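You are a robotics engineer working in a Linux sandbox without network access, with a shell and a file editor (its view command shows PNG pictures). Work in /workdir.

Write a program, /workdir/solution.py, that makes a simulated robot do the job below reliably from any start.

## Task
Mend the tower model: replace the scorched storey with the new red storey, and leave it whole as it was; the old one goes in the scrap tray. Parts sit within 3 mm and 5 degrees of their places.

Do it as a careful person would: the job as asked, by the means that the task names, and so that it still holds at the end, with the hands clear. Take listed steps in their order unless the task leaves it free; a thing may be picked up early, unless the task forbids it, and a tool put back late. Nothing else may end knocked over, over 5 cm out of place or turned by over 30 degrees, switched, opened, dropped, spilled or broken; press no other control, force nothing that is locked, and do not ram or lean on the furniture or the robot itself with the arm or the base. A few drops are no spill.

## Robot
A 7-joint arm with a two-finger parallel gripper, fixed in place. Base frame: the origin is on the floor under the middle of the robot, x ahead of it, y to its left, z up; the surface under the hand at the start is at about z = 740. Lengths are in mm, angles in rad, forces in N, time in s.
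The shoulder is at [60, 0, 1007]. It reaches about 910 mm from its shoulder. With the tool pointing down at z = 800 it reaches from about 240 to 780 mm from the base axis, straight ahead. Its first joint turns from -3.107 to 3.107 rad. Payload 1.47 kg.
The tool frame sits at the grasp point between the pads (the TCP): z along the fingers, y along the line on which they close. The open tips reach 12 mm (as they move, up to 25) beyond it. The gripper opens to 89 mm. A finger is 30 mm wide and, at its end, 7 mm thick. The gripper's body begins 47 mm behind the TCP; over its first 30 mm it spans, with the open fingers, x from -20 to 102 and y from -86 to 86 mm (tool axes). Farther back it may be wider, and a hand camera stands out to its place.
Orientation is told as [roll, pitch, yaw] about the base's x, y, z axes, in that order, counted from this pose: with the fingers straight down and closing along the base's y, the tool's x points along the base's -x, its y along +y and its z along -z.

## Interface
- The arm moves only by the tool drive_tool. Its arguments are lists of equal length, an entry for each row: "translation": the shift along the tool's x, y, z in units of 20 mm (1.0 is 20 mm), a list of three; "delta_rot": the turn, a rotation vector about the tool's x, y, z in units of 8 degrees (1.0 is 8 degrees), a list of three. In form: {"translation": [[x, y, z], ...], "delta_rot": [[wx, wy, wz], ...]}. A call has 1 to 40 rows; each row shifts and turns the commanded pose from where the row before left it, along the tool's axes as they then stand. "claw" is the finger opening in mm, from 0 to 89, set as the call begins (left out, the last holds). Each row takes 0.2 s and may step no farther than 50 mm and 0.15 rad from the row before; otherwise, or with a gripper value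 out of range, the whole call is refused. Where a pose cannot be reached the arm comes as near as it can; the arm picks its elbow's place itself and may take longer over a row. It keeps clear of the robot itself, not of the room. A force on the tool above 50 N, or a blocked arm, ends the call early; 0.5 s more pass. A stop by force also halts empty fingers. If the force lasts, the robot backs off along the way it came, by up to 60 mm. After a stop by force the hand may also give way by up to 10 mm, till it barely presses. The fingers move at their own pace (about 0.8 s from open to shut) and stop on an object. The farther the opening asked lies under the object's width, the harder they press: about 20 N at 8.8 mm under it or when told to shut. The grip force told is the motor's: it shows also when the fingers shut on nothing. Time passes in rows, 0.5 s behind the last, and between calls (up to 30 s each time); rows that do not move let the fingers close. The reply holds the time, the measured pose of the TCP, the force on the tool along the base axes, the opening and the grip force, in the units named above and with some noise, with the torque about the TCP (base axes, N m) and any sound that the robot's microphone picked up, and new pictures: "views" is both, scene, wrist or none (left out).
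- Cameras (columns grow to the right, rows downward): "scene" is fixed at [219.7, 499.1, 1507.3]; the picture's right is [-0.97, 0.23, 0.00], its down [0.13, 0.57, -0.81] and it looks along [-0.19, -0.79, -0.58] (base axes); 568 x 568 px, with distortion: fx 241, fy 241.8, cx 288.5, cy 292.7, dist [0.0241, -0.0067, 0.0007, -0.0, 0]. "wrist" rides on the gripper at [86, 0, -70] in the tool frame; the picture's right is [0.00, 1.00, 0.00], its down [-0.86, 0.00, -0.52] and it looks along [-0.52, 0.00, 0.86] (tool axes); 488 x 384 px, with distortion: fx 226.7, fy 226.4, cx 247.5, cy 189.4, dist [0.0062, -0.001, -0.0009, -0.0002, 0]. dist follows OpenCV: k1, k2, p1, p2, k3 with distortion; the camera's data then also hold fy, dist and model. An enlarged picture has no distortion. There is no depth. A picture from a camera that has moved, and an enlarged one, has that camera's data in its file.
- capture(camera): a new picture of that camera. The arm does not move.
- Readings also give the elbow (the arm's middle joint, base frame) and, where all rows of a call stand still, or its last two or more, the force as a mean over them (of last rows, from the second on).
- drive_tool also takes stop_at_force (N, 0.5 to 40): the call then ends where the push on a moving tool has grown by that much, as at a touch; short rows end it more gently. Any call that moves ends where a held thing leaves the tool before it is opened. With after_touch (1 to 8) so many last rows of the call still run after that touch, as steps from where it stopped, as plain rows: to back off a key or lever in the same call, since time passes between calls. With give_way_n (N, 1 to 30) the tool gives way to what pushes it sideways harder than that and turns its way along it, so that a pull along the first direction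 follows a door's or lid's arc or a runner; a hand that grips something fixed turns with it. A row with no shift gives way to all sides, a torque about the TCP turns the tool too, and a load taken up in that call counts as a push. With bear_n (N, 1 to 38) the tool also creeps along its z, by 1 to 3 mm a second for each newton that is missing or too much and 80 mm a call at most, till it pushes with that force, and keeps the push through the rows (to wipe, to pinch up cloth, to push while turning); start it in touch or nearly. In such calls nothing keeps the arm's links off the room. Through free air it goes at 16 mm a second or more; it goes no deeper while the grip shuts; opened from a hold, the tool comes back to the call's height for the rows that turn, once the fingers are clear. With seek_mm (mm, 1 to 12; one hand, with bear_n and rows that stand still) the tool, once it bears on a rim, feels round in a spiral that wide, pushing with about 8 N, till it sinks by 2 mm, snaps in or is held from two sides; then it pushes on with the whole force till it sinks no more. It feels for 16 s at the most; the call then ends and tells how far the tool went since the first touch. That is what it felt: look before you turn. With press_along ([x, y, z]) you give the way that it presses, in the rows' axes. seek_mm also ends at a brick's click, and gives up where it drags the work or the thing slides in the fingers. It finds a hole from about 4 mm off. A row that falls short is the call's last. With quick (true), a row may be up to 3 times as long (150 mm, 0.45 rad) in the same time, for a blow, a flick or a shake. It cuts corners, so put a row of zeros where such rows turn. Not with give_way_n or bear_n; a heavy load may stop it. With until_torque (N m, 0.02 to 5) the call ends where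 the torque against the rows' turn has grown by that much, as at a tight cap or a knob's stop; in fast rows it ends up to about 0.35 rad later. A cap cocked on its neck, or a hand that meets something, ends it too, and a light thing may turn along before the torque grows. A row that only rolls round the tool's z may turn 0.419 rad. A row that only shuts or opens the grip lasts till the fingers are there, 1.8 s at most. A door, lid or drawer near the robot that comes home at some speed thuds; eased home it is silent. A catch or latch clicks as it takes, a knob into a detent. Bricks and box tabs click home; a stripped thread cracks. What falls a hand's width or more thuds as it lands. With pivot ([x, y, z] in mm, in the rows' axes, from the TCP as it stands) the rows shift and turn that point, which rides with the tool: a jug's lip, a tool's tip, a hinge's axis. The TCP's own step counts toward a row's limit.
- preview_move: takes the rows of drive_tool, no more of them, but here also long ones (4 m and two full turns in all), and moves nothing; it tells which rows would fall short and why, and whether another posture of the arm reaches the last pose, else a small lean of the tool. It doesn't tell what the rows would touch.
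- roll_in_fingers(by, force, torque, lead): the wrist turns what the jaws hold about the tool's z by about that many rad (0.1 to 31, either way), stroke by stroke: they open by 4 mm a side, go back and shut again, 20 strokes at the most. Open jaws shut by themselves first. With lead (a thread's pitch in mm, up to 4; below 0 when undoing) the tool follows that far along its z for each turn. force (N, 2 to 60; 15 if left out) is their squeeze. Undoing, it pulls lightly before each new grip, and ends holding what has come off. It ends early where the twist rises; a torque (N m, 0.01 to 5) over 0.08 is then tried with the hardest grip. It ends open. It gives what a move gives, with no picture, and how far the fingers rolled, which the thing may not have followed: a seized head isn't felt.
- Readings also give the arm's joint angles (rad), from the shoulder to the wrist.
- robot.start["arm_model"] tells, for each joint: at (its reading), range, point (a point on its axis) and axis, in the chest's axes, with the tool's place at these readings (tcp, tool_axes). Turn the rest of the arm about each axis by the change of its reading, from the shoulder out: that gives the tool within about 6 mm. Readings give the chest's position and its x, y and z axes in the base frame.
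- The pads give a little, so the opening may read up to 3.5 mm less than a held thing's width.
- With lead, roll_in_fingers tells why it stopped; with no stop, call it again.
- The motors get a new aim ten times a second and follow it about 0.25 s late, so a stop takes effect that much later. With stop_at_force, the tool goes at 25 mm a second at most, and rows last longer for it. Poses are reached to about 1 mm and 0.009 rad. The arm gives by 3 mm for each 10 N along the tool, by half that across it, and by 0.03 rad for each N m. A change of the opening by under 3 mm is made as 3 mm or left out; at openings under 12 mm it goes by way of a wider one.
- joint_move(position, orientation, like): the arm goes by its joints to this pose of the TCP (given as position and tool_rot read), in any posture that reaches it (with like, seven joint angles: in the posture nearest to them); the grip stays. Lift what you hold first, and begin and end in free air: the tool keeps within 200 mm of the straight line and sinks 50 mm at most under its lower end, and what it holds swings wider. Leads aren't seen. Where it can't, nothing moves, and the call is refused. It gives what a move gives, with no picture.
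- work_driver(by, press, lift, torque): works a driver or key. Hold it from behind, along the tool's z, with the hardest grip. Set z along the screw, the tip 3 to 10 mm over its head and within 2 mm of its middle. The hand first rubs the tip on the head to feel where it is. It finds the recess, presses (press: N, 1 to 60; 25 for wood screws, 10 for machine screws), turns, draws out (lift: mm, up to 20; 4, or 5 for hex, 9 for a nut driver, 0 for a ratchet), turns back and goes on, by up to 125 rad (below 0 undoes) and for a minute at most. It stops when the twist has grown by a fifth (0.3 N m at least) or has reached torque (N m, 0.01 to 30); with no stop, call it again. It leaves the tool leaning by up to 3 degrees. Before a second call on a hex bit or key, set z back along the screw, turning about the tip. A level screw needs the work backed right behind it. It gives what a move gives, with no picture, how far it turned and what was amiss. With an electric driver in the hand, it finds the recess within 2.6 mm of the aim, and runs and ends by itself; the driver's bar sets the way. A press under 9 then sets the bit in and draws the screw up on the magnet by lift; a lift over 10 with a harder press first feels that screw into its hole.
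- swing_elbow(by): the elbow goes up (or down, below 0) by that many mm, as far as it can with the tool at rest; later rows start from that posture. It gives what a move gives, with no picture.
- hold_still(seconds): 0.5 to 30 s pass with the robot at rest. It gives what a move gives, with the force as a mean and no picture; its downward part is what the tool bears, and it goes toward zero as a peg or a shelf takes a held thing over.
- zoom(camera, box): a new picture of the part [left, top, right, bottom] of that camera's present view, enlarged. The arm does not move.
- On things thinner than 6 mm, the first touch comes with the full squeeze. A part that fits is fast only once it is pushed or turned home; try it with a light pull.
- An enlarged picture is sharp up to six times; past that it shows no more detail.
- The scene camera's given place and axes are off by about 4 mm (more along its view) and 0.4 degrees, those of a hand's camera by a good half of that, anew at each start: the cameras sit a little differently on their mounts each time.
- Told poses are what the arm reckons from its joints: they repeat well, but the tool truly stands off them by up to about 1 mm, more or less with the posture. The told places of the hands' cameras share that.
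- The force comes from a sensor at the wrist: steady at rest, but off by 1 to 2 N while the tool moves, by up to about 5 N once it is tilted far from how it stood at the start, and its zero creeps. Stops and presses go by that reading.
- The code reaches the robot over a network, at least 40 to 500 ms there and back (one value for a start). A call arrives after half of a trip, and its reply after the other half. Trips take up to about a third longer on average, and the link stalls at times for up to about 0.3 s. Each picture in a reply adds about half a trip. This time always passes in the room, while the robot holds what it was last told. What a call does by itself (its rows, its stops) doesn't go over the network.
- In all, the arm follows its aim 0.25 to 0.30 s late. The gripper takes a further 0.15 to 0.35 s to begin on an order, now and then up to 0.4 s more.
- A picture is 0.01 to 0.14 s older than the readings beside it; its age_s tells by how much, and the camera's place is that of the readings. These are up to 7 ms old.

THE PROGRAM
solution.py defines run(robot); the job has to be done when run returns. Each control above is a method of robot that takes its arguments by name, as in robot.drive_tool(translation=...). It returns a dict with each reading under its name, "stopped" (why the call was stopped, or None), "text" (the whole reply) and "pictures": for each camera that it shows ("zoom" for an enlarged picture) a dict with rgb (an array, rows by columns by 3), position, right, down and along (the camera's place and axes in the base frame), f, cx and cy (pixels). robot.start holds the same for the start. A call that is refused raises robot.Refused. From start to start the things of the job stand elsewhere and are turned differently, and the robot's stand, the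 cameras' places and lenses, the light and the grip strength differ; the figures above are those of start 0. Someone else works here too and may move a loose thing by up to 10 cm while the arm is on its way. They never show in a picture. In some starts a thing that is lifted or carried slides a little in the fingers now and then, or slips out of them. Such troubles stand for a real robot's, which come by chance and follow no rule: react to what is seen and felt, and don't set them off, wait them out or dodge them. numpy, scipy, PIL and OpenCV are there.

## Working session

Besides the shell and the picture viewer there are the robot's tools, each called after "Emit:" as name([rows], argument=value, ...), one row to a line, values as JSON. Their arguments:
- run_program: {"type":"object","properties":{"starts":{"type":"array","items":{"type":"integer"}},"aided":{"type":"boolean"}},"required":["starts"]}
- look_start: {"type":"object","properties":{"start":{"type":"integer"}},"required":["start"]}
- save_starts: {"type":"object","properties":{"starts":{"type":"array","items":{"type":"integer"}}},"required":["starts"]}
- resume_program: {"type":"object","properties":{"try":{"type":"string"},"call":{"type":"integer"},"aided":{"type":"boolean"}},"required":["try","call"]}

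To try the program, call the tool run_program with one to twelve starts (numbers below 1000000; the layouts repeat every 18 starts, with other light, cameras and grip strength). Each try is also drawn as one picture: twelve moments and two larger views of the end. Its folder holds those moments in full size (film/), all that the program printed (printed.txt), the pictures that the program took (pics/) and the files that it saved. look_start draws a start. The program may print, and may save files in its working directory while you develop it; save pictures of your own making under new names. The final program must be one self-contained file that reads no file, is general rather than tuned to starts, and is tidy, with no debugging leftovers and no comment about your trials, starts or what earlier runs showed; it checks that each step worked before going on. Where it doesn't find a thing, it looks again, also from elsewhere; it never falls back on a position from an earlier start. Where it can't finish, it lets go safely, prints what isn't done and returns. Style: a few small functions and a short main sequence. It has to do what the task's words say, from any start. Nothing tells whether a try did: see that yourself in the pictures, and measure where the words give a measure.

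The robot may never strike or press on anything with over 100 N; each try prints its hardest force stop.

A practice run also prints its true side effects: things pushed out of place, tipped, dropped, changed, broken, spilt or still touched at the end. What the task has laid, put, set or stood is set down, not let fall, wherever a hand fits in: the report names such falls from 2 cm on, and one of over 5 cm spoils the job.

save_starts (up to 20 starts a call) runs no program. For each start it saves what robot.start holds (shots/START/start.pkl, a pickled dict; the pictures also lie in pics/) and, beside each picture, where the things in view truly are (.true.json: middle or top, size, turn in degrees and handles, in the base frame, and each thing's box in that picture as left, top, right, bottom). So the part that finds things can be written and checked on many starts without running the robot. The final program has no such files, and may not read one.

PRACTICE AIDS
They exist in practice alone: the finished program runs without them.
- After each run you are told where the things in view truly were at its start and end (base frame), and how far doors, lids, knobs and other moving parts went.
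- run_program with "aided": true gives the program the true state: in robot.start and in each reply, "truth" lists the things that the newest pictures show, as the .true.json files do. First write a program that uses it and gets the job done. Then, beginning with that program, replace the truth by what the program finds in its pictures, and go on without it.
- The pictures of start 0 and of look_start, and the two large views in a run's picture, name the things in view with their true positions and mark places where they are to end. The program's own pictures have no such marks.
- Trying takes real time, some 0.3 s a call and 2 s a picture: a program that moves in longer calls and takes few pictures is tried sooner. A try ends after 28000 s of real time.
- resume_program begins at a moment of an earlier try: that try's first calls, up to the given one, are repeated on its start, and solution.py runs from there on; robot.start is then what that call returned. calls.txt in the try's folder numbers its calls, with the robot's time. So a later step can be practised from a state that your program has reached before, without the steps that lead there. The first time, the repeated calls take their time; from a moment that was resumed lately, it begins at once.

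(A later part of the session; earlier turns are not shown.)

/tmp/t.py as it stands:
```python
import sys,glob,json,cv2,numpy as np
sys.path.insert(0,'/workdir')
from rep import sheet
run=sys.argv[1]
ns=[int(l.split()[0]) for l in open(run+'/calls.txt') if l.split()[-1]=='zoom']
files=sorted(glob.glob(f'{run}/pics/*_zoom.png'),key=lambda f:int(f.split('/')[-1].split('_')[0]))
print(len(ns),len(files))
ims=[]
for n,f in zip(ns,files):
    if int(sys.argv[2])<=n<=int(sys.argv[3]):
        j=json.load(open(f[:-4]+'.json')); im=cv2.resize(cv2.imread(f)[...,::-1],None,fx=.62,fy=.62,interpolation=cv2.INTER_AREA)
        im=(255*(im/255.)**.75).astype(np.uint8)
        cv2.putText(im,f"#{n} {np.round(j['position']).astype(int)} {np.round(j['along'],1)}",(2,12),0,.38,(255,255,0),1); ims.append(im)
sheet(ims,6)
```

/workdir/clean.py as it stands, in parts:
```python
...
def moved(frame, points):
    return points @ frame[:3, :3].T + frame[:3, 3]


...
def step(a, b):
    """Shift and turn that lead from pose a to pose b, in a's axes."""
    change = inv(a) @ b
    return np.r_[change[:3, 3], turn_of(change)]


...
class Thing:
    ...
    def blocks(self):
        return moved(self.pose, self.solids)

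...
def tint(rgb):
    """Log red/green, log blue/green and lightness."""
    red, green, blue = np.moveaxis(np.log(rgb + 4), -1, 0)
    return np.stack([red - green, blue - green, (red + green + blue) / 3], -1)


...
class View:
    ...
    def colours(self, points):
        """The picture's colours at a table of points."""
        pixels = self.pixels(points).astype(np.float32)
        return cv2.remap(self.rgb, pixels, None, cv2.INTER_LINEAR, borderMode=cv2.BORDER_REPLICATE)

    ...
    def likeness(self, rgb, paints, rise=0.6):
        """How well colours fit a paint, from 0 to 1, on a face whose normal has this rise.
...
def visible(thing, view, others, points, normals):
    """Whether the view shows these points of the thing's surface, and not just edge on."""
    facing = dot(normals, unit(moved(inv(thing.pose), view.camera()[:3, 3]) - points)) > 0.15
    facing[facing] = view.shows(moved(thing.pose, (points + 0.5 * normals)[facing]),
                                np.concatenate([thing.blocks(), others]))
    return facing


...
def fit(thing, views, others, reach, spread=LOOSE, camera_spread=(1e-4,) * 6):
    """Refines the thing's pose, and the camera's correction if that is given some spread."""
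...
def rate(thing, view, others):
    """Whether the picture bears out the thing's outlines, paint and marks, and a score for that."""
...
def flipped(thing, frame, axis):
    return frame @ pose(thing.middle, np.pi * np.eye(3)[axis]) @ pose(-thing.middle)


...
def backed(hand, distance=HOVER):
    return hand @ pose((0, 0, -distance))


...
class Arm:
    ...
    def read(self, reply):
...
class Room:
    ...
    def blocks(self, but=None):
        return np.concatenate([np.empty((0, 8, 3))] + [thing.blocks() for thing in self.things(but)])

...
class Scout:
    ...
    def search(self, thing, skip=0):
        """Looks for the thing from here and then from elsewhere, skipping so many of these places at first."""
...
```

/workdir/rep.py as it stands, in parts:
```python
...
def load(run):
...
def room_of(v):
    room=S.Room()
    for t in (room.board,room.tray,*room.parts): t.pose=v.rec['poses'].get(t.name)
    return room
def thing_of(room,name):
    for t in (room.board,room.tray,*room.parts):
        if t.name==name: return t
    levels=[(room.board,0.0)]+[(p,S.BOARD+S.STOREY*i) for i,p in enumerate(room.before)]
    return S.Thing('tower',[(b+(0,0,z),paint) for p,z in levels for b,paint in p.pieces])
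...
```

View /workdir/pics/a.png

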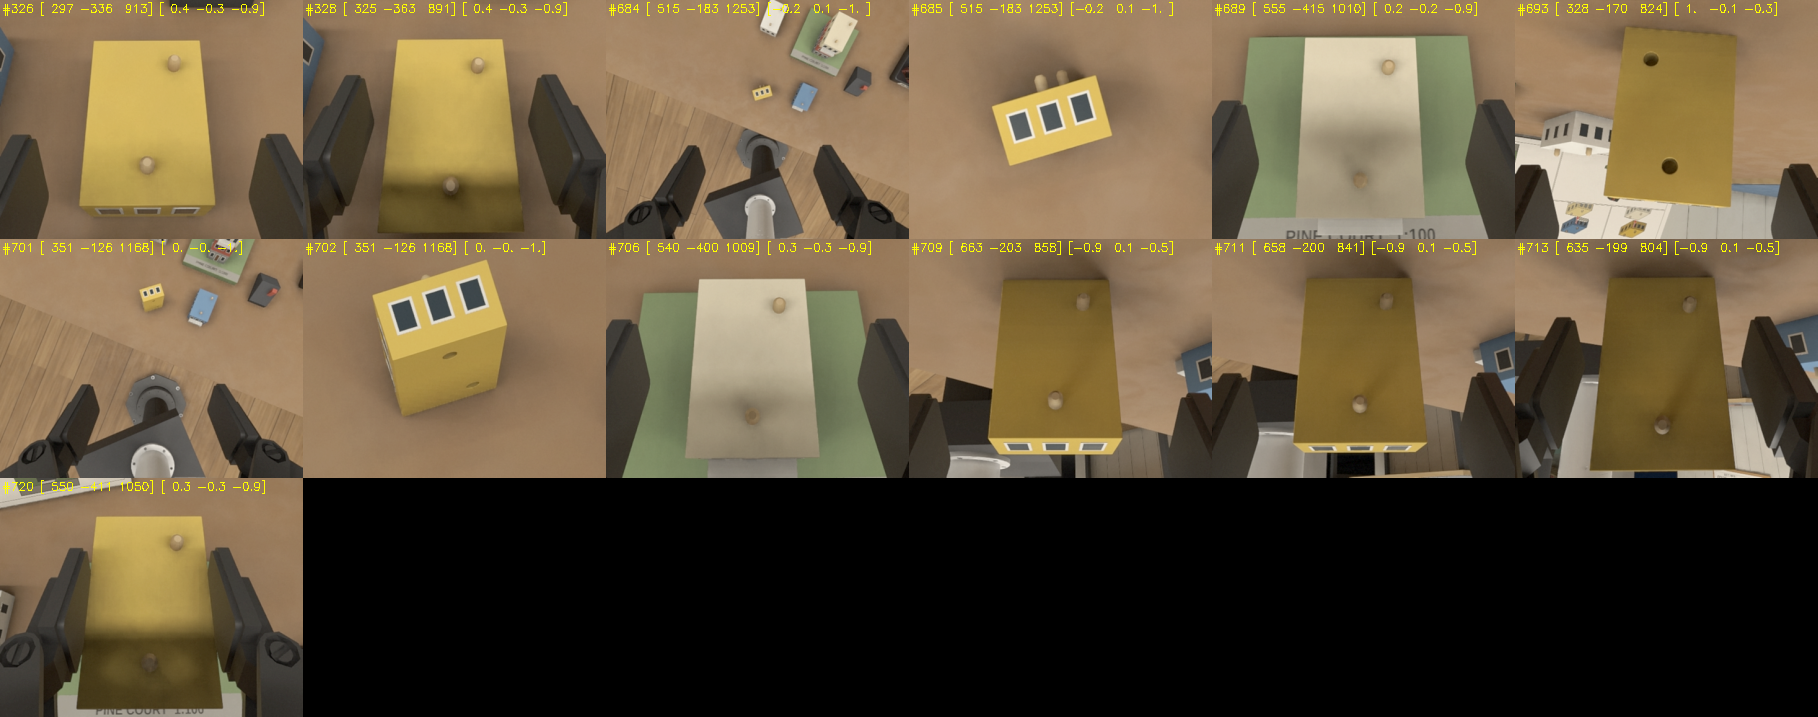

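```bash
cd /workdir && python /tmp/t.py runs/021_start107 112 200; awk '{print $1,$2,$4}' runs/021_start107/calls.txt | awk '{if($3!=p){printf "%s@%s:%s ",$1,$2,substr($3,1,1)}; p=$3}' | tr ' ' '\n' | awk -F@ '$1>=112 && $1<200' | tr '\n' ' '
```

```text
141 141
112@138.1:p 114@139.9:d 116@142.1:z 118@144.2:d 119@144.4:z 120@147.1:d 121@147.3:z 122@149.6:d 125@155.8:z 127@157.5:p 129@159.2:d 130@159.5:z 131@161.2:d 133@162.4:z 134@165.3:d 135@165.5:z 136@166.7:d 139@172.1:p 140@174.5:d 142@176.3:z 143@178.5:d 144@178.7:z 145@180.1:d 149@186.5:z 150@187.4:p 152@189.1:d 154@191.6:z 156@193.4:d 157@193.7:z 158@196.6:d 159@196.8:z 160@199.1:d 162@202.3:p 163@204.7:d 164@204.9:z 166@207.7:d 168@208.9:z 169@210.2:d 173@216.7:z 174@217.2:p 176@219.8:d 177@220.1:z 179@221.9:d 182@224.1:z 183@226.8:d 185@228.0:z 186@230.3:d 188@233.5:p 189@237.1:d 190@237.3:z 192@238.8:d 194@241.1:p 195@242.2:d 
```

View /workdir/pics/a.png

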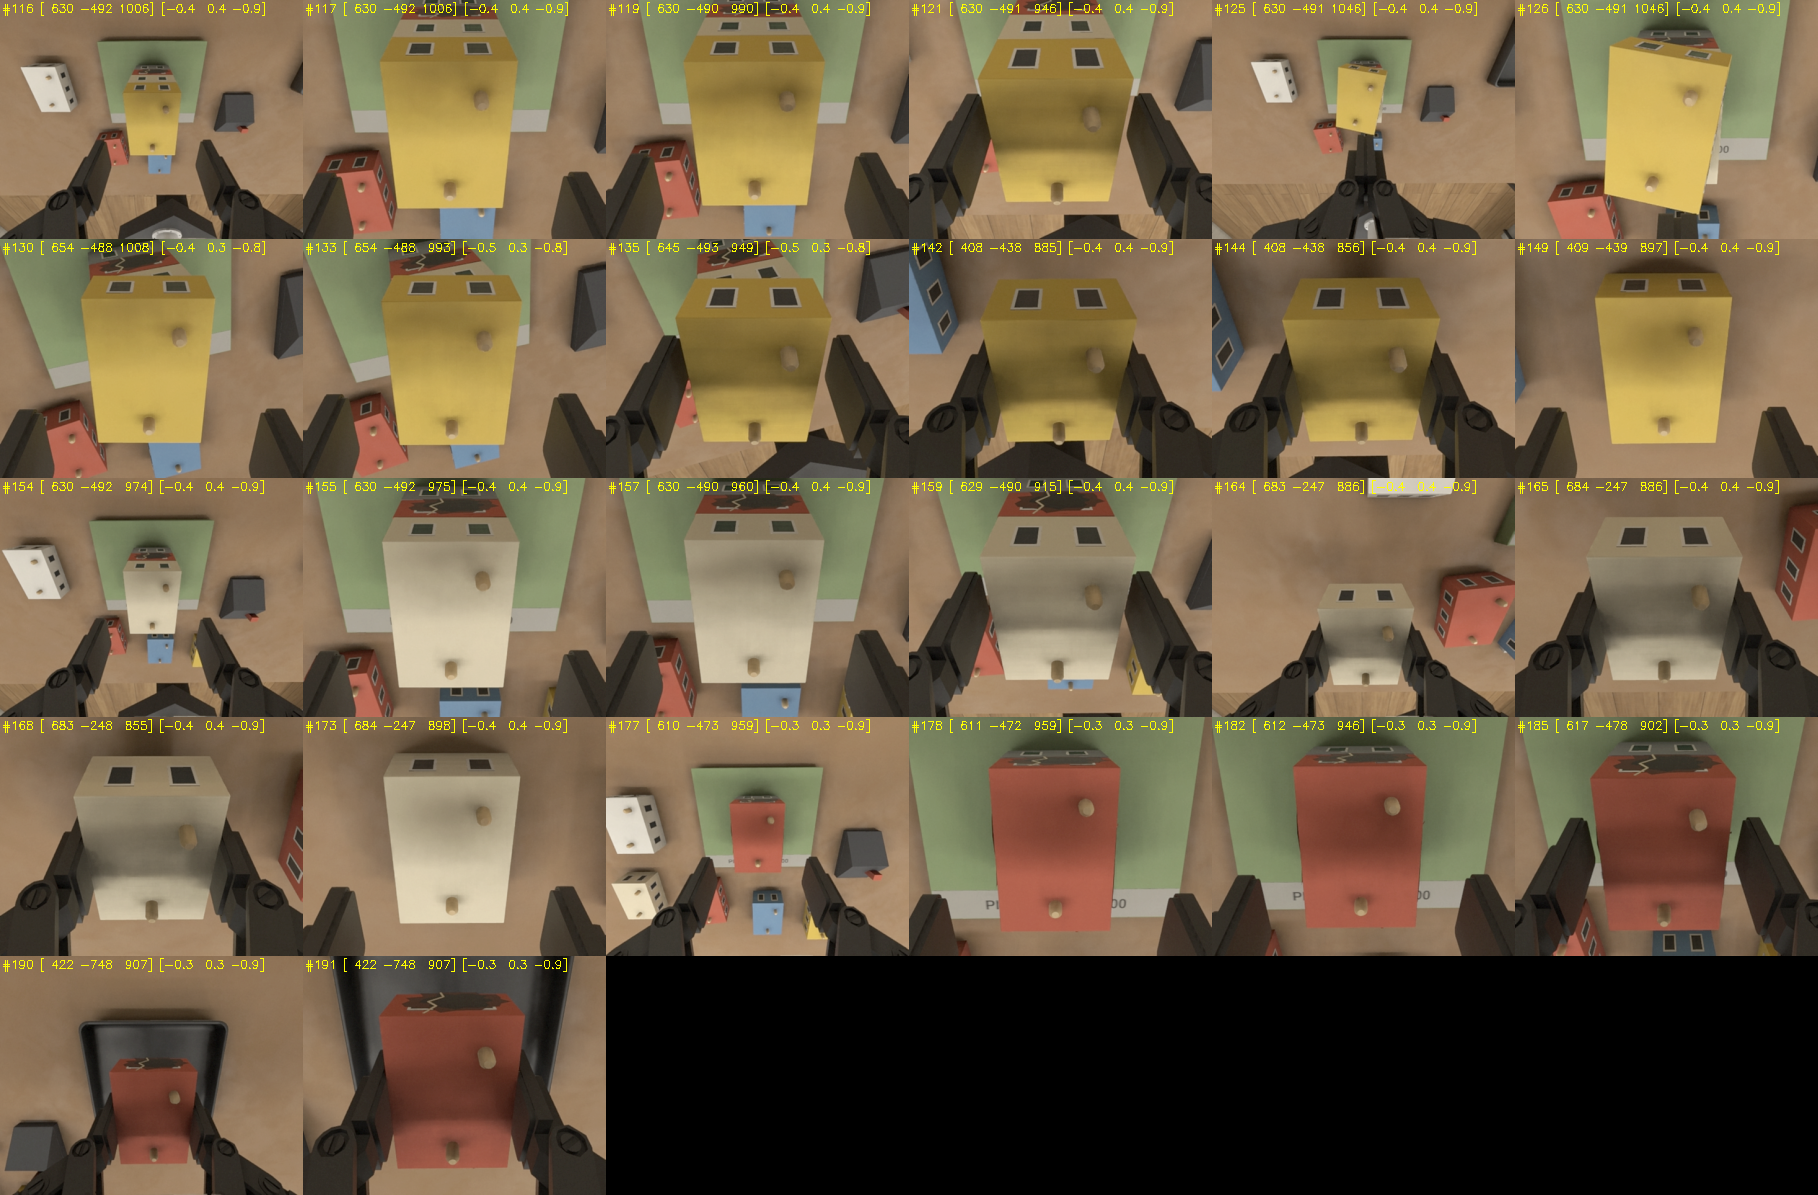

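```bash
cd /workdir && python /tmp/t.py runs/021_start107 190 324; awk '{print $1,$2,$4}' runs/021_start107/calls.txt | awk '$1>=186 && $1<225 {printf "%s@%s:%s ",$1,$2,substr($3,1,1)}'; grep -E "choose scorched" runs/022_start107/log.txt runs/01[45]_start1[27]/log.txt | cut -c1-220; sed -n '/choose scorched/,/=====/p' runs/022_start107/log.txt | grep drive | tail -9 | cut -c1-220
```

```text
141 141
186@230.3:d 187@233.3:d 188@233.5:p 189@237.1:d 190@237.3:z 191@237.6:z 192@238.8:d 193@240.6:d 194@241.1:p 195@242.2:d 196@247.0:d 197@248.8:d 198@254.5:d 199@256.7:d 200@258.7:d 201@258.9:z 202@259.2:z 203@260.1:p 204@260.4:p 205@260.6:p 206@262.1:d 207@262.3:z 208@263.9:d 209@264.1:z 210@267.0:d 211@267.2:z 212@269.3:d 213@272.3:d 214@272.6:p 215@272.8:p 216@273.1:p 217@273.3:p 218@273.6:p 219@277.0:d 220@281.5:d 221@281.7:z 222@284.7:d 223@285.7:d 224@285.9:z runs/022_start107/log.txt: 195.5 #162 choose scorched storey 12 goals lee 5 -> ('[0.0 -2.8 31.3]', 54.0, '[-0.12 -0.12 -0.09]', '[-0.12 -0.12 0.37]', '[330.1 53.1 5.0] yaw 0.0 tilt 0.1') (0.2s)
runs/015_start12/log.txt: 169.7 #146 choose scorched storey 12 goals lee 5 -> ('[0.0 -2.8 31.3]', 54.0, '[-0.12 -0.12 -0.09]', '[-0.12 -0.12 0.37]', '[330.1 53.2 5.5] yaw 0.1 tilt 0.1') (0.2s)
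runs/015_start12/log.txt: 192.0 #166 choose scorched storey 12 goals lee 5 -> ('[0.0 1.7 40.2]', 54.0, '[-0.13 -0.11 0.08]', '[-0.17 -0.04 -0.16]', '[330.1 53.2 5.5] yaw -29.9 tilt 0.1') (0.1s)
runs/015_start17/log.txt: 195.9 #159 choose scorched storey 12 goals lee 5 -> ('[0.0 -4.2 39.1]', 54.0, '[-0.12 -0.12 -0.09]', '[-0.12 -0.12 0.36]', '[330.4 52.5 5.4] yaw 0.0 tilt 0.1') (0.1s)
 205.1 #170    drive 1 {'stop_at_force': 6} [567.1, -426.9, 818.3] [0.002, 0.175, 2.358] F [0.3, -0.1, -0.3] op 72.4 j [-0.7 0.7 0.1 1.5 -0.1 0.7 0.1] el 1198  
 207.6 #172    drive 1 {'claw': 0.0} [567.2, -426.8, 818.3] [0.0, 0.175, 2.36] F [0.1, -0.1, -0.3] op 54.0 j [-0.7 0.7 0.1 1.5 -0.1 0.7 0.1] el 1198  
 210.6 #173    drive 11 {'stop_at_force': 10} [567.0, -426.8, 868.2] [0.0, 0.175, 2.36] F [0.2, -0.1, -1.1] op 54.0 j [-0.7 0.6 0.1 1.5 -0.1 0.8 0.1] el 1214  
 213.9 #175    drive 10 {} [369.7, -696.7, 824.9] [0.002, 0.18, 2.351] F [0.3, -0.1, -0.9] op 54.0 j [-1.2 1.3 0.1 0.5 0.0 1.2 -0.4] el 1047  
 216.8 #178    drive 6 {'stop_at_force': 6} [371.6, -697.9, 797.1] [0.002, 0.18, 2.351] F [0.3, -0.2, -1.0] op 54.0 j [-1.2 1.3 0.1 0.5 0.0 1.2 -0.4] el 1025  
 219.2 #180    drive 2 {'stop_at_force': 6} [372.1, -698.3, 788.6] [0.002, 0.18, 2.351] F [0.2, -0.2, -1.0] op 54.0 j [-1.2 1.4 0.1 0.4 0.0 1.2 -0.4] el 1015  
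 222.7 #181    drive 15 {'stop_at_force': 5} [371.6, -697.5, 775.7] [0.0, 0.178, 2.351] F [0.2, 0.3, 0.7] op 54.0 j [-1.2 1.4 0.1 0.5 0.0 1.1 -0.4] el 1020 stopped in row 14: the force on the tool changed by as much as w
 224.1 #182    drive 1 {'claw': 65.0} [371.5, -698.4, 775.6] [0.002, 0.18, 2.351] F [0.3, -0.1, -0.2] op 65.2 j [-1.2 1.4 0.1 0.5 0.0 1.2 -0.4] el 1015  
 226.7 #183    drive 5 {} [364.7, -691.7, 834.6] [0.0, 0.178, 2.351] F [0.3, 0.0, -0.4] op 65.2 j [-1.2 1.2 0.1 0.7 -0.0 1.1 -0.4] el 1078  
```

View /workdir/pics/a.png

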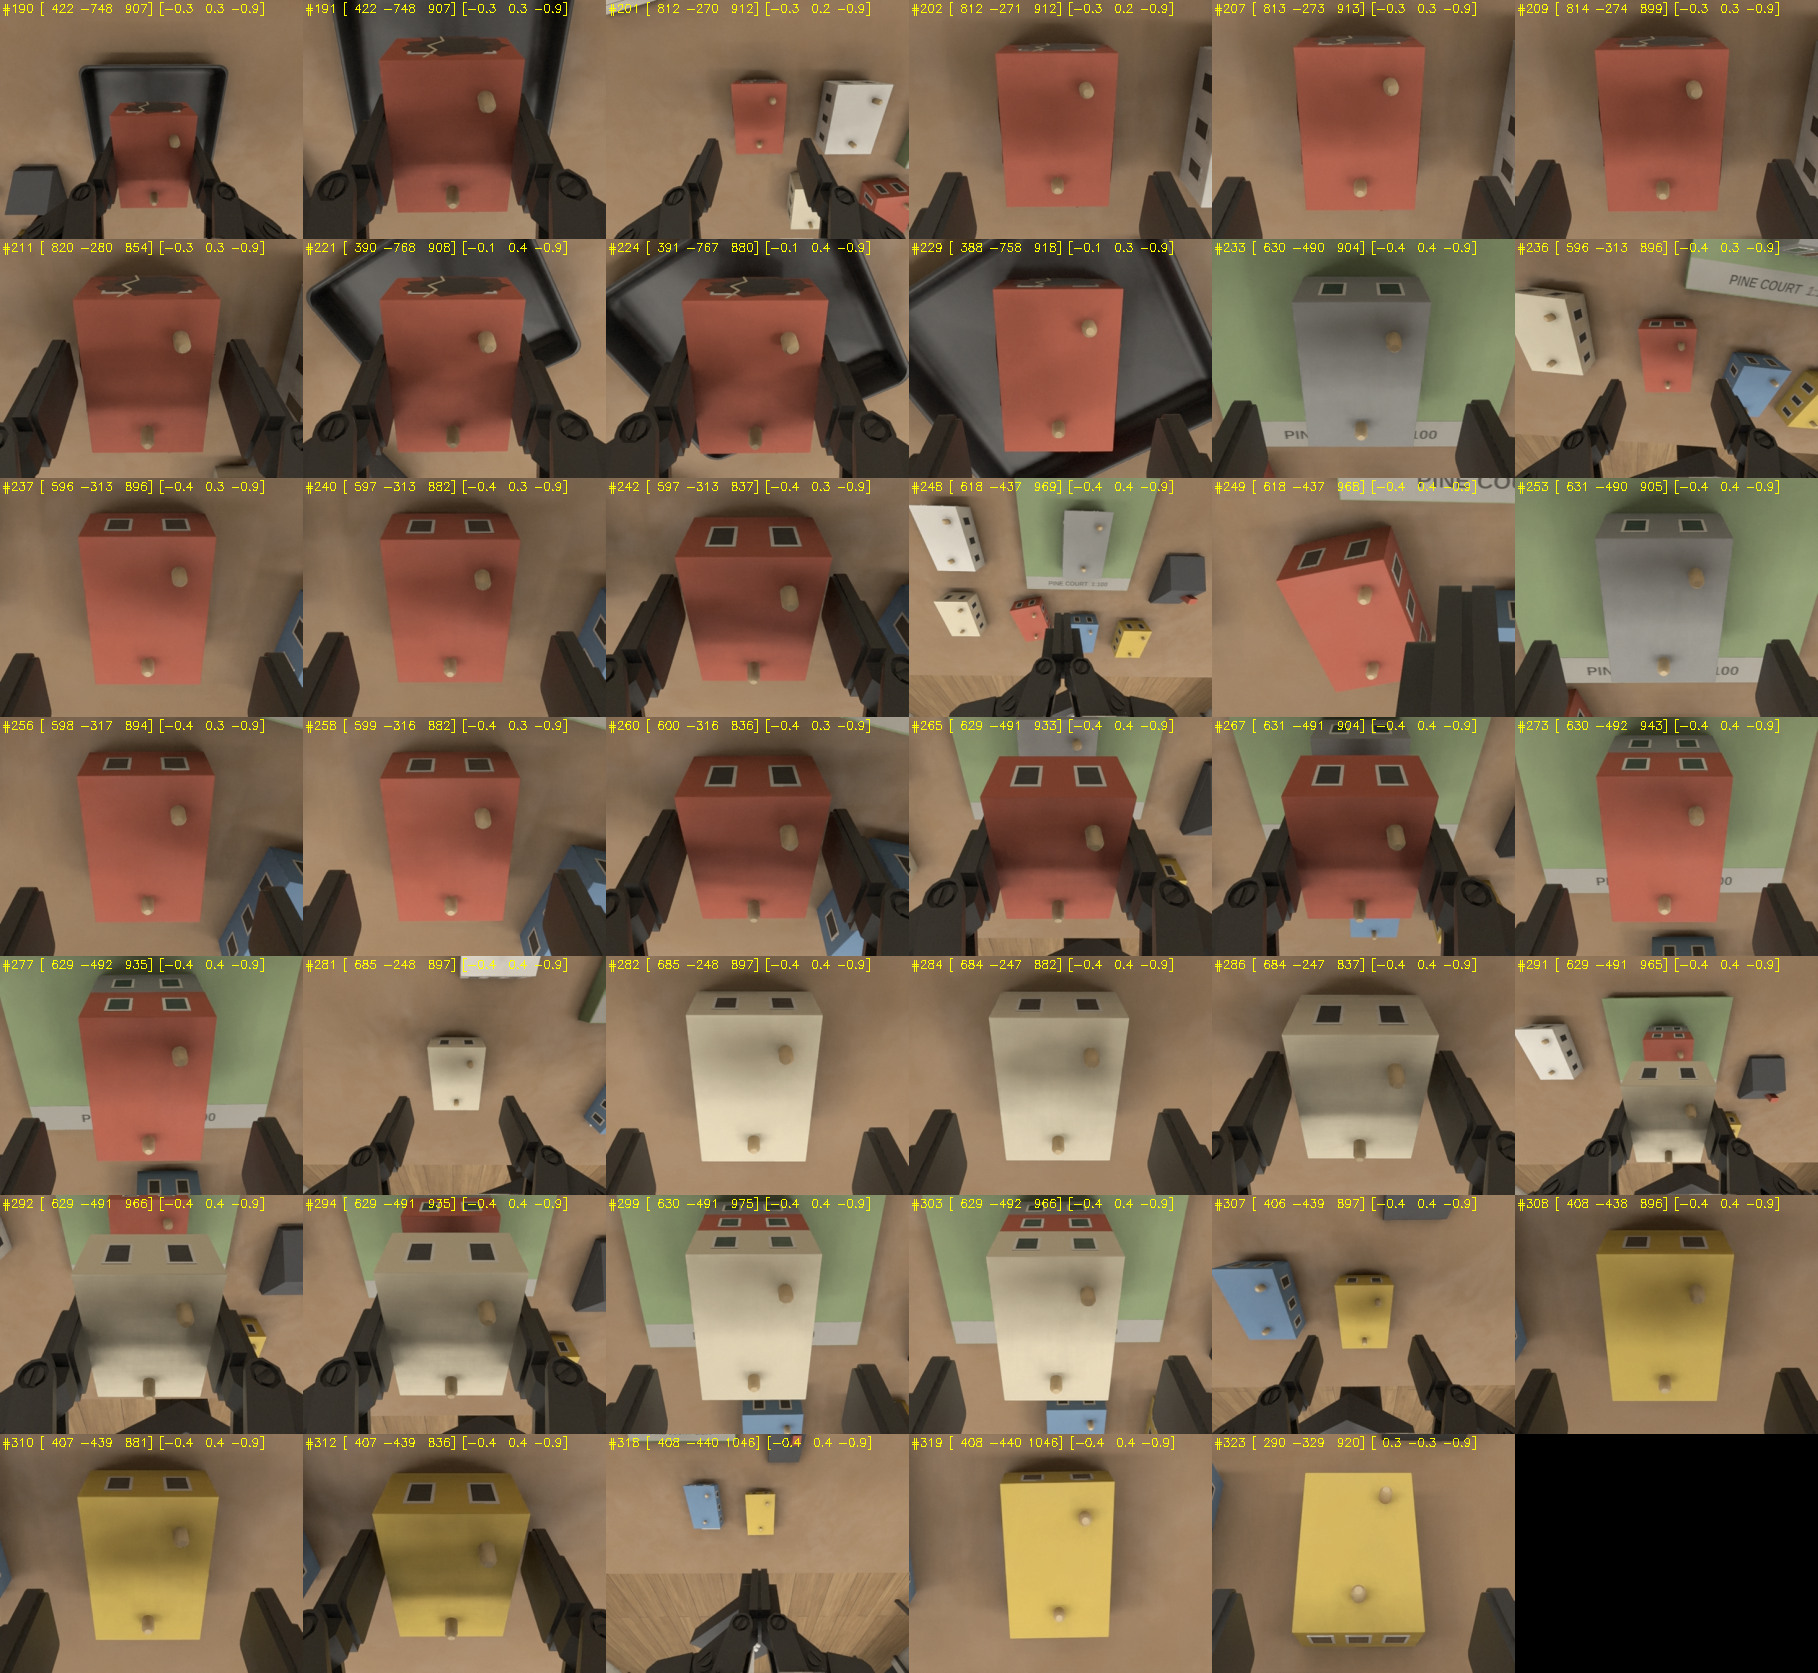

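```bash
cd /workdir && cat > twins.py <<'EOF'
"""margin of the true pose over its flipped twins, on recorded views"""
import sys,glob,pickle,numpy as np
from multiprocessing import Pool
from rep import *
from numpy.linalg import norm
old=S.rate_marks
def make(off,gain,zero,holes_dark):
    def new(thing, view, others):
        if not thing.marks: return []
        points, normals, paints = thing.marks
        rgb = view.colours(S.moved(thing.pose, points[:, None] + off*np.array([(0,0,0),(1,0,0),(-1,0,0),(0,1,0),(0,-1,0)])))
        rise = normals @ thing.pose[2, :3]
        agree = (view.likeness(rgb, paints, rise) - view.likeness(rgb, thing.paint, rise))[:, 0]
        t=S.tint(rgb); c=norm(t[:,1:]-t[:,:1],axis=2).reshape(-1,2,2).min(2).max(1)
        agree=np.where(np.isin(paints,('hole','wood')),np.clip(gain*(c-zero),-0.25,1),agree)
        shown = S.visible(thing, view, others, points, normals)
        kinds = [agree[shown & (paints == paint)] for paint in set(paints[shown])]
        return [kind.sum() / (len(kind) + 1) for kind in kinds]
    return new
VAR=[old,make(7,6,0.08,0),make(7,8,0.06,0),make(6,10,0.06,0)]
def job(run):
    out=[]
    try: V=load(run)
    except Exception as e: return out
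    for v in V:
        if not v.rec['fits']: continue
        name,pose,r,guesses=v.rec['fits'][-1][:4]
        if 'storey' not in name and name!='roof' or len(guesses)==6 or pose is None or r[0]<0.75: continue
        tr=v.rec['truth'].get({'roof':'model roof'}.get(name,name))
        if not tr or 'centre' not in tr: continue
        room=room_of(v); t=thing_of(room,name); o=room.blocks(t); t.pose=pose
        lo,hi=t.solids.reshape(-1,3).min(0),t.solids.reshape(-1,3).max(0)
        tilt=np.degrees(np.arccos(np.clip(pose[2,2],-1,1)))
        if norm(S.moved(pose,(lo+hi)/2)-tr['centre'])>5 or abs(tilt-(tr.get('tilt') or 0))>10: continue
        if tilt<10 and len(guesses)==1 and v.n%3: continue
        poses=[pose]
        for ax in range(3):
            t.pose=S.flipped(t,pose,ax)
            try: S.fit(t,[v],o,4,S.LOOSE); poses.append(t.pose)
            except S.Mishap: pass
        row=[]
        for f in VAR:
            S.rate_marks=f; sc=[]
            for t.pose in poses:
                try: sc.append(S.rate(t,v,o))
                except S.Mishap: sc.append((False,-9))
            row.append((sc[0][0],sc[0][1]-max([s[1] for s in sc[1:]]+[-9]),sum(s[0] for s in sc[1:])))
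        out.append((run,v.n,name,len(guesses),round(tilt),row))
    return out
if __name__=='__main__':
    runs=[r for a in ('014','015','016','019','020','022') for r in glob.glob(f'runs/{a}_start*')]
    R=sum(Pool(8).map(job,runs),[]); pickle.dump(R,open('/tmp/tw.pkl','wb'))
    for lab,sel in (('spot upright',lambda r:r[3]==4 and r[4]<20),('spot tumbled',lambda r:r[3]==4 and r[4]>=20),('meas upright',lambda r:r[3]==1 and r[4]<20),('meas tumbled',lambda r:r[3]==1 and r[4]>=20)):
        A=np.array([r[5] for r in R if sel(r)],float); print(lab,len(A))
        for i in range(len(VAR)): print('  var',i,'unconv',int((A[:,i,0]==0).sum()),'wrong',int((A[:,i,1]<0).sum()),'<.1',int((A[:,i,1]<.1).sum()),'pct',np.round(np.percentile(A[:,i,1],[0,2,10,50]),2),'twins conv',int(A[:,i,2].sum()))
EOF
nproc; OMP_NUM_THREADS=1 OPENBLAS_NUM_THREADS=1 timeout 560 python twins.py
```

```text
2
spot upright 88
  var 0 unconv 0 wrong 1 <.1 4 pct [-0.01  0.08  0.18  0.41] twins conv 157
  var 1 unconv 0 wrong 0 <.1 0 pct [0.21 0.21 0.25 0.31] twins conv 177
  var 2 unconv 0 wrong 0 <.1 0 pct [0.21 0.21 0.25 0.31] twins conv 198
  var 3 unconv 0 wrong 0 <.1 0 pct [0.21 0.21 0.26 0.32] twins conv 185
spot tumbled 47
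  var 0 unconv 0 wrong 0 <.1 0 pct [0.18 0.21 0.36 0.63] twins conv 40
  var 1 unconv 0 wrong 0 <.1 1 pct [0.06 0.11 0.18 0.48] twins conv 80
  var 2 unconv 0 wrong 0 <.1 2 pct [0.08 0.09 0.18 0.48] twins conv 82
  var 3 unconv 0 wrong 0 <.1 1 pct [0.07 0.11 0.18 0.48] twins conv 80
meas upright 534
  var 0 unconv 0 wrong 24 <.1 69 pct [-0.19 -0.07  0.08  0.25] twins conv 743
  var 1 unconv 0 wrong 0 <.1 0 pct [0.11 0.15 0.22 0.31] twins conv 1025
  var 2 unconv 0 wrong 0 <.1 4 pct [0.08 0.12 0.18 0.31] twins conv 1033
  var 3 unconv 0 wrong 0 <.1 2 pct [0.08 0.13 0.18 0.31] twins conv 1019
meas tumbled 93
  var 0 unconv 2 wrong 2 <.1 5 pct [-0.01  0.03  0.25  0.55] twins conv 96
  var 1 unconv 2 wrong 1 <.1 3 pct [-0.05  0.08  0.19  0.44] twins conv 158
  var 2 unconv 2 wrong 1 <.1 3 pct [-0.04  0.08  0.2   0.47] twins conv 161
  var 3 unconv 2 wrong 1 <.1 3 pct [-0.02  0.08  0.2   0.46] twins conv 157
```

```bash
cd /workdir && python - <<'EOF'
import pickle
R=pickle.load(open('/tmp/tw.pkl','rb'))
for r in sorted(R,key=lambda r:r[5][1][1])[:8]: print(r[:5],[(bool(a),round(float(b),2)) for a,b,c in r[5][:2]])
print([ (r[:5]) for r in R if not r[5][1][0]])
s=open('twins.py').read()
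s=s.replace("def make(off,gain,zero,holes_dark):","def make(off,gain,zero,low,dark):")
s=s.replace("t=S.tint(rgb); c=norm(t[:,1:]-t[:,:1],axis=2).reshape(-1,2,2).min(2).max(1)","t=S.tint(rgb); d=t[:,1:]-t[:,:1]; c=np.where((paints=='hole')[:,None]&dark,d[...,2],norm(d,axis=2)).reshape(-1,2,2).min(2).max(1)")
s=s.replace("np.clip(gain*(c-zero),-0.25,1)","np.clip(gain*(c-zero),low,1)")
s=s.replace("VAR=[old,make(7,6,0.08,0),make(7,8,0.06,0),make(6,10,0.06,0)]","VAR=[make(7,6,0.08,-.25,True),make(7,6,0.1,-.5,True),make(7,5,0.1,-.5,True),make(7,8,0.1,-.5,True),make(7,6,0.12,-.5,True)]").replace('Pool(8)','Pool(2)')
open('twins.py','w').write(s)
EOF
OMP_NUM_THREADS=1 OPENBLAS_NUM_THREADS=1 timeout 560 python twins.py
```

```text
('runs/016_start1', 180, 'white storey', 1, 90) [(True, -0.01), (True, -0.05)]
('runs/016_start6', 181, 'scorched storey', 1, 169) [(True, 0.03), (True, 0.01)]
('runs/016_start1', 752, 'white storey', 4, 178) [(True, 0.21), (True, 0.06)]
('runs/016_start3', 179, 'cream storey', 1, 169) [(True, 0.4), (True, 0.09)]
('runs/016_start1', 666, 'white storey', 1, 169) [(True, 0.33), (True, 0.1)]
('runs/015_start17', 138, 'cream storey', 1, 0) [(True, 0.05), (True, 0.11)]
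('runs/016_start1', 577, 'white storey', 4, 170) [(True, 0.42), (True, 0.11)]
('runs/016_start6', 206, 'scorched storey', 4, 169) [(True, 0.62), (True, 0.12)]
[('runs/019_start0', 170, 'blue storey', 1, 90), ('runs/019_start0', 179, 'blue storey', 1, 90)]
spot upright 88
  var 0 unconv 0 wrong 0 <.1 0 pct [0.21 0.22 0.3  0.5 ] twins conv 177
  var 1 unconv 0 wrong 0 <.1 0 pct [0.25 0.26 0.34 0.58] twins conv 28
  var 2 unconv 0 wrong 0 <.1 0 pct [0.25 0.27 0.34 0.56] twins conv 29
  var 3 unconv 0 wrong 0 <.1 0 pct [0.25 0.25 0.34 0.58] twins conv 28
  var 4 unconv 0 wrong 0 <.1 0 pct [0.25 0.26 0.34 0.58] twins conv 28
spot tumbled 47
  var 0 unconv 0 wrong 0 <.1 1 pct [0.05 0.11 0.18 0.48] twins conv 80
  var 1 unconv 4 wrong 0 <.1 1 pct [0.09 0.14 0.2  0.55] twins conv 25
  var 2 unconv 3 wrong 0 <.1 1 pct [0.09 0.14 0.2  0.54] twins conv 30
  var 3 unconv 4 wrong 0 <.1 1 pct [0.08 0.14 0.2  0.57] twins conv 25
  var 4 unconv 5 wrong 0 <.1 1 pct [0.07 0.14 0.21 0.58] twins conv 24
meas upright 534
  var 0 unconv 0 wrong 0 <.1 0 pct [0.13 0.18 0.27 0.35] twins conv 1025
  var 1 unconv 0 wrong 0 <.1 0 pct [0.16 0.22 0.31 0.39] twins conv 530
  var 2 unconv 0 wrong 0 <.1 0 pct [0.15 0.22 0.3  0.38] twins conv 576
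  var 3 unconv 0 wrong 0 <.1 0 pct [0.14 0.22 0.32 0.39] twins conv 505
  var 4 unconv 0 wrong 0 <.1 0 pct [0.15 0.22 0.32 0.4 ] twins conv 465
meas tumbled 93
  var 0 unconv 2 wrong 1 <.1 3 pct [-0.05  0.08  0.19  0.51] twins conv 158
  var 1 unconv 4 wrong 1 <.1 2 pct [-0.04  0.12  0.23  0.57] twins conv 60
  var 2 unconv 4 wrong 1 <.1 2 pct [-0.02  0.12  0.21  0.55] twins conv 66
  var 3 unconv 4 wrong 1 <.1 2 pct [-0.07  0.14  0.24  0.59] twins conv 55
  var 4 unconv 5 wrong 1 <.1 2 pct [-0.04  0.13  0.24  0.58] twins conv 49
```

```bash
cd /workdir && cat > /tmp/t.py <<'EOF'
import sys,re,glob; sys.path.insert(0,'/workdir')
import clean as S, numpy as np
from scipy.spatial.transform import Rotation as R
from numpy.linalg import norm
def metric(hand):
    flange = S.backed(hand, 247)[:3, 3] - S.SHOULDER
    aside = norm(np.cross(flange, hand[:3, 2])) - 76
    return np.hypot(aside, flange @ hand[:3, 2])
rows=[]
for f in glob.glob('runs/01[4-9]_*/log.txt')+glob.glob('runs/02[02]_*/log.txt'):
    for l in open(f):
        m=re.search(r'drive \d+ \{.*?\} (\[.*?\]) (\[.*?\]) F .* j \[(.*?)\]',l)
        if m:
            h=S.pose(eval(m[1]),(R.from_euler('xyz',eval(m[2]))*R.from_euler('y',np.pi)).as_rotvec())
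            rows.append((metric(h),float(m[3].split()[3]),'out of reach' in l,f.split('/')[1],l.split()[1],m[1],m[2],m[3]))
A=np.array([r[:3] for r in rows],float)
for lo in range(615,670,5):
    s=(A[:,0]>=lo)&(A[:,0]<lo+5)
    if s.any(): print(lo,s.sum(),'elbow',A[s,1].min(),A[s,1].max(),'short',A[s,2].sum())
for r in rows:
    if r[2] and r[3] not in('016_start10',): print('%.0f'%r[0],*r[3:])
EOF
python /tmp/t.py
```

```text
615 37 elbow 1.0 1.0 short 0.0
620 35 elbow 0.9 1.0 short 0.0
625 41 elbow 0.9 0.9 short 0.0
630 62 elbow 0.8 0.9 short 0.0
635 11 elbow 0.7 0.8 short 0.0
640 27 elbow 0.6 0.7 short 0.0
645 22 elbow 0.4 0.6 short 4.0
649 019_start14 #169 [422.7, -515.0, 851.3] [0.178, -0.311, 1.958] -0.8 1.2 -0.3 0.4 0.2 1.8 0.2
649 022_start107 #363 [569.1, -428.5, 1028.6] [0.0, -0.003, 2.36] -0.7 0.9 -0.0 0.5 0.0 1.8 0.1
649 022_start107 #364 [568.0, -427.3, 1033.4] [0.0, -0.002, 2.359] -0.7 0.9 -0.0 0.4 0.0 1.8 0.1
649 020_start13 #162 [469.4, -422.9, 1038.7] [0.259, -0.239, 2.189] -0.6 0.9 -0.3 0.4 -0.0 2.1 0.1
```

```bash
cd /workdir && cat > /tmp/t.py <<'EOF'
import sys,re,glob,pickle; sys.path.insert(0,'/workdir')
import clean as S, numpy as np
from numpy.linalg import inv
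for run in sorted(glob.glob('runs/01[459]_*')+glob.glob('runs/02[02]_*')):
    d=pickle.load(open(run+'/views.pkl','rb')); ys=[]; pre=[]; b=[]; V=d['views']
    for i,v in enumerate(V):
        t=v['truth'].get('tower baseboard') or {}
        if 'centre' in t and (not b or b[-1][1]!=t['centre'][:2]): b.append((v['n'],t['centre'][:2]))
        if not v['fits']: continue
        name,pose,r,g=v['fits'][-1][:4]
        if pose is None or r[0]<.75 or pose[2,2]<.98: continue
        hand=v['told']@inv(d['mount']); c=S.moved(inv(hand)@pose,np.array([0,0,20.]))
        if len(g)==6 and abs(v['opening']-54)<2: ys.append(c[1])
    print(run[5:],'in-hand y %.2f +- %.2f'%(np.mean(ys),np.std(ys)) if ys else '', ' '.join('%d:%d,%d'%(n,*c) for n,c in b)[:110])
EOF
python /tmp/t.py
```

```text
014_start11 in-hand y -0.88 +- 0.05 5:569,-357
014_start12  
014_start2 in-hand y 0.42 +- 0.04 1:499,-357
014_start4 in-hand y -1.35 +- 0.04 5:499,-357
014_start7 in-hand y -1.26 +- 0.04 5:499,-428 162:498,-428
014_start9 in-hand y 1.31 +- 0.05 1:499,-357
015_start12 in-hand y 1.32 +- 0.04 5:569,-428
015_start13 in-hand y -1.61 +- 0.07 5:499,-357
015_start14 in-hand y -1.02 +- 0.00 5:499,-357
015_start16 in-hand y -1.58 +- 0.06 5:534,-322
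015_start17 in-hand y 0.36 +- 0.05 5:569,-428 174:569,-427
015_start3 in-hand y -1.32 +- 0.04 6:499,-357
019_start0 in-hand y -1.30 +- 0.05 5:534,-463 154:534,-464
019_start1 in-hand y -0.55 +- 0.04 5:463,-392 63:463,-393
019_start10 in-hand y -0.33 +- 0.04 5:499,-357 149:498,-357 258:499,-357
019_start14 in-hand y -1.36 +- 0.04 5:499,-357 155:498,-357
019_start5 in-hand y 0.97 +- 0.06 5:534,-392
019_start6 in-hand y 0.69 +- 0.08 5:569,-357 157:570,-357 446:570,-356
020_start0 in-hand y -1.28 +- 0.05 5:534,-463
020_start13 in-hand y -1.61 +- 0.03 5:499,-357
020_start16 in-hand y -1.54 +- 0.07 5:534,-322
020_start3 in-hand y -1.20 +- 0.04 5:499,-357
020_start7 in-hand y -1.25 +- 0.05 5:499,-428 158:498,-428
020_start8 in-hand y -0.50 +- 0.03 5:499,-357
022_start107 in-hand y -1.60 +- 0.07 5:569,-428
022_start108 in-hand y -1.24 +- 0.06 5:534,-463
```

```bash
cd /workdir && cat > /tmp/t.py <<'EOF'
import sys,re,glob,pickle; sys.path.insert(0,'/workdir')
import clean as S, numpy as np
from numpy.linalg import inv
np.set_printoptions(precision=1,suppress=True,floatmode='fixed')
for run in sorted(glob.glob('runs/01[459]_*')+glob.glob('runs/02[02]_*')):
    d=pickle.load(open(run+'/views.pkl','rb')); V=d['views']; seen=set(); out=[]; ys=[]
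    for v in V:
        if not v['fits']: continue
        name,pose,r,g=v['fits'][-1][:4]
        if len(g)==6 and abs(v['opening']-54)<2 and r[0]>.75 and pose[2,2]>.98: ys.append(S.moved(inv(v['told']@inv(d['mount']))@pose,np.array([0,0,20.]))[1])
        if len(g)==1 and name not in seen and name in('roof','cream storey','grey storey'):
            seen.add(name); s=S.step(g[0],pose); out.append('%s %s %.1f'%(name[:4],s[:3],np.degrees(np.linalg.norm(s[3:]))))
    print(run[5:].ljust(13),'%.1f'%np.mean(ys or [0]),*out)
EOF
python /tmp/t.py
```

```text
014_start11   -0.9 roof [ 0.4 -0.8 -0.3] 0.3 crea [ 0.7 -0.5  0.9] 0.3 grey [ 0.9 -0.4  0.1] 0.2
014_start12   0.0
014_start2    0.4 roof [-0.4 -1.0  0.0] 0.4 crea [-0.6 -0.6  0.9] 0.4 grey [-1.0 -0.6  1.2] 0.8
014_start4    -1.3 roof [-0.4 -0.6  0.5] 0.3 crea [-1.1  0.2  1.4] 0.3 grey [-1.1 -0.3  1.1] 0.5
014_start7    -1.3 roof [-0.2 -1.6 -0.8] 0.3 crea [ 0.4 -1.6  0.1] 0.1 grey [ 0.6 -1.3  0.1] 0.3
014_start9    1.3 roof [ 0.7 -1.5 -0.4] 0.4 crea [-0.1 -1.1  0.4] 0.2 grey [-0.7 -2.0  0.1] 0.5
015_start12   1.3 roof [-0.2 -1.0  0.4] 0.4 crea [-0.5 -0.6  1.5] 0.2 grey [ 0.1 -1.0  1.5] 0.7
015_start13   -1.6 roof [-0.3 -0.8 -0.3] 0.3 crea [-0.5 -0.3  1.0] 0.1 grey [-0.4 -0.5  0.9] 0.4
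015_start14   -1.0 roof [ 0.0 -0.2  0.8] 0.3
015_start16   -1.6 roof [ 0.3 -1.1 -0.2] 0.2 crea [ 0.4 -1.0  1.1] 0.3 grey [ 0.5 -1.2  0.6] 0.1
015_start17   0.4 roof [-0.5 -0.5  0.4] 0.3 crea [-1.5 -0.2  1.6] 0.7 grey [-0.9 -1.4  1.4] 0.6
015_start3    -1.3 roof [-0.2 -1.3 -0.7] 0.3 crea [-0.1 -1.1  0.5] 0.1
019_start0    -1.3 roof [ 0.1 -0.9 -0.3] 0.4 crea [ 1.2 -0.4  0.9] 0.3 grey [ 1.1 -0.6  0.5] 0.5
019_start1    -0.6 roof [-0.0 -1.6 -0.5] 0.3
019_start10   -0.3 roof [ 0.3 -0.5 -0.0] 0.4 crea [ 0.6 -0.3  1.7] 0.1 grey [ 0.7 -0.6  1.0] 0.1
019_start14   -1.4 roof [0.3 0.1 0.6] 0.3 crea [0.8 0.3 1.9] 0.3 grey [0.4 0.4 1.7] 0.6
019_start5    1.0 roof [ 0.0 -0.6 -0.3] 0.3 crea [-0.0  0.1  1.2] 0.1 grey [ 0.0 -0.4  1.4] 0.8
019_start6    0.7 roof [0.1 0.1 0.5] 0.3 crea [-1.2 -0.2  1.8] 0.1 grey [-0.7  0.1  2.2] 0.8
020_start0    -1.3 roof [ 0.2 -1.1 -0.4] 0.4 crea [ 1.2 -0.4  0.5] 0.3 grey [ 0.9 -0.7  0.3] 0.2
020_start13   -1.6 roof [-0.4 -0.6  0.0] 0.3 crea [-0.4 -0.5  0.8] 0.3 grey [-0.5 -0.7  0.9] 0.4
020_start16   -1.5 roof [ 0.2 -1.1 -0.0] 0.3 crea [ 0.9 -1.0  1.1] 0.2 grey [ 0.7 -1.2  0.9] 0.4
020_start3    -1.2 roof [-0.2 -1.1 -0.5] 0.3 crea [-0.1 -0.8  0.8] 0.1 grey [ 0.1 -1.5  0.2] 0.4
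020_start7    -1.3 roof [-0.2 -1.7 -0.8] 0.3 crea [ 0.4 -1.0 -0.0] 0.2 grey [ 0.2 -1.3  0.1] 0.2
020_start8    -0.5 roof [ 0.5 -0.7 -0.0] 0.2 crea [ 0.4 -0.5  1.1] 0.2 grey [ 0.7 -0.9  0.7] 0.4
022_start107  -1.6 roof [-0.4 -1.1 -0.5] 0.3 crea [ 0.0 -0.4  0.9] 0.2 grey [-0.0 -0.8  0.7] 0.2
022_start108  -1.2 roof [-0.2 -0.4  0.0] 0.4 crea [ 0.8 -0.5  1.3] 0.2 grey [ 0.5 -0.2  0.6] 0.2
```

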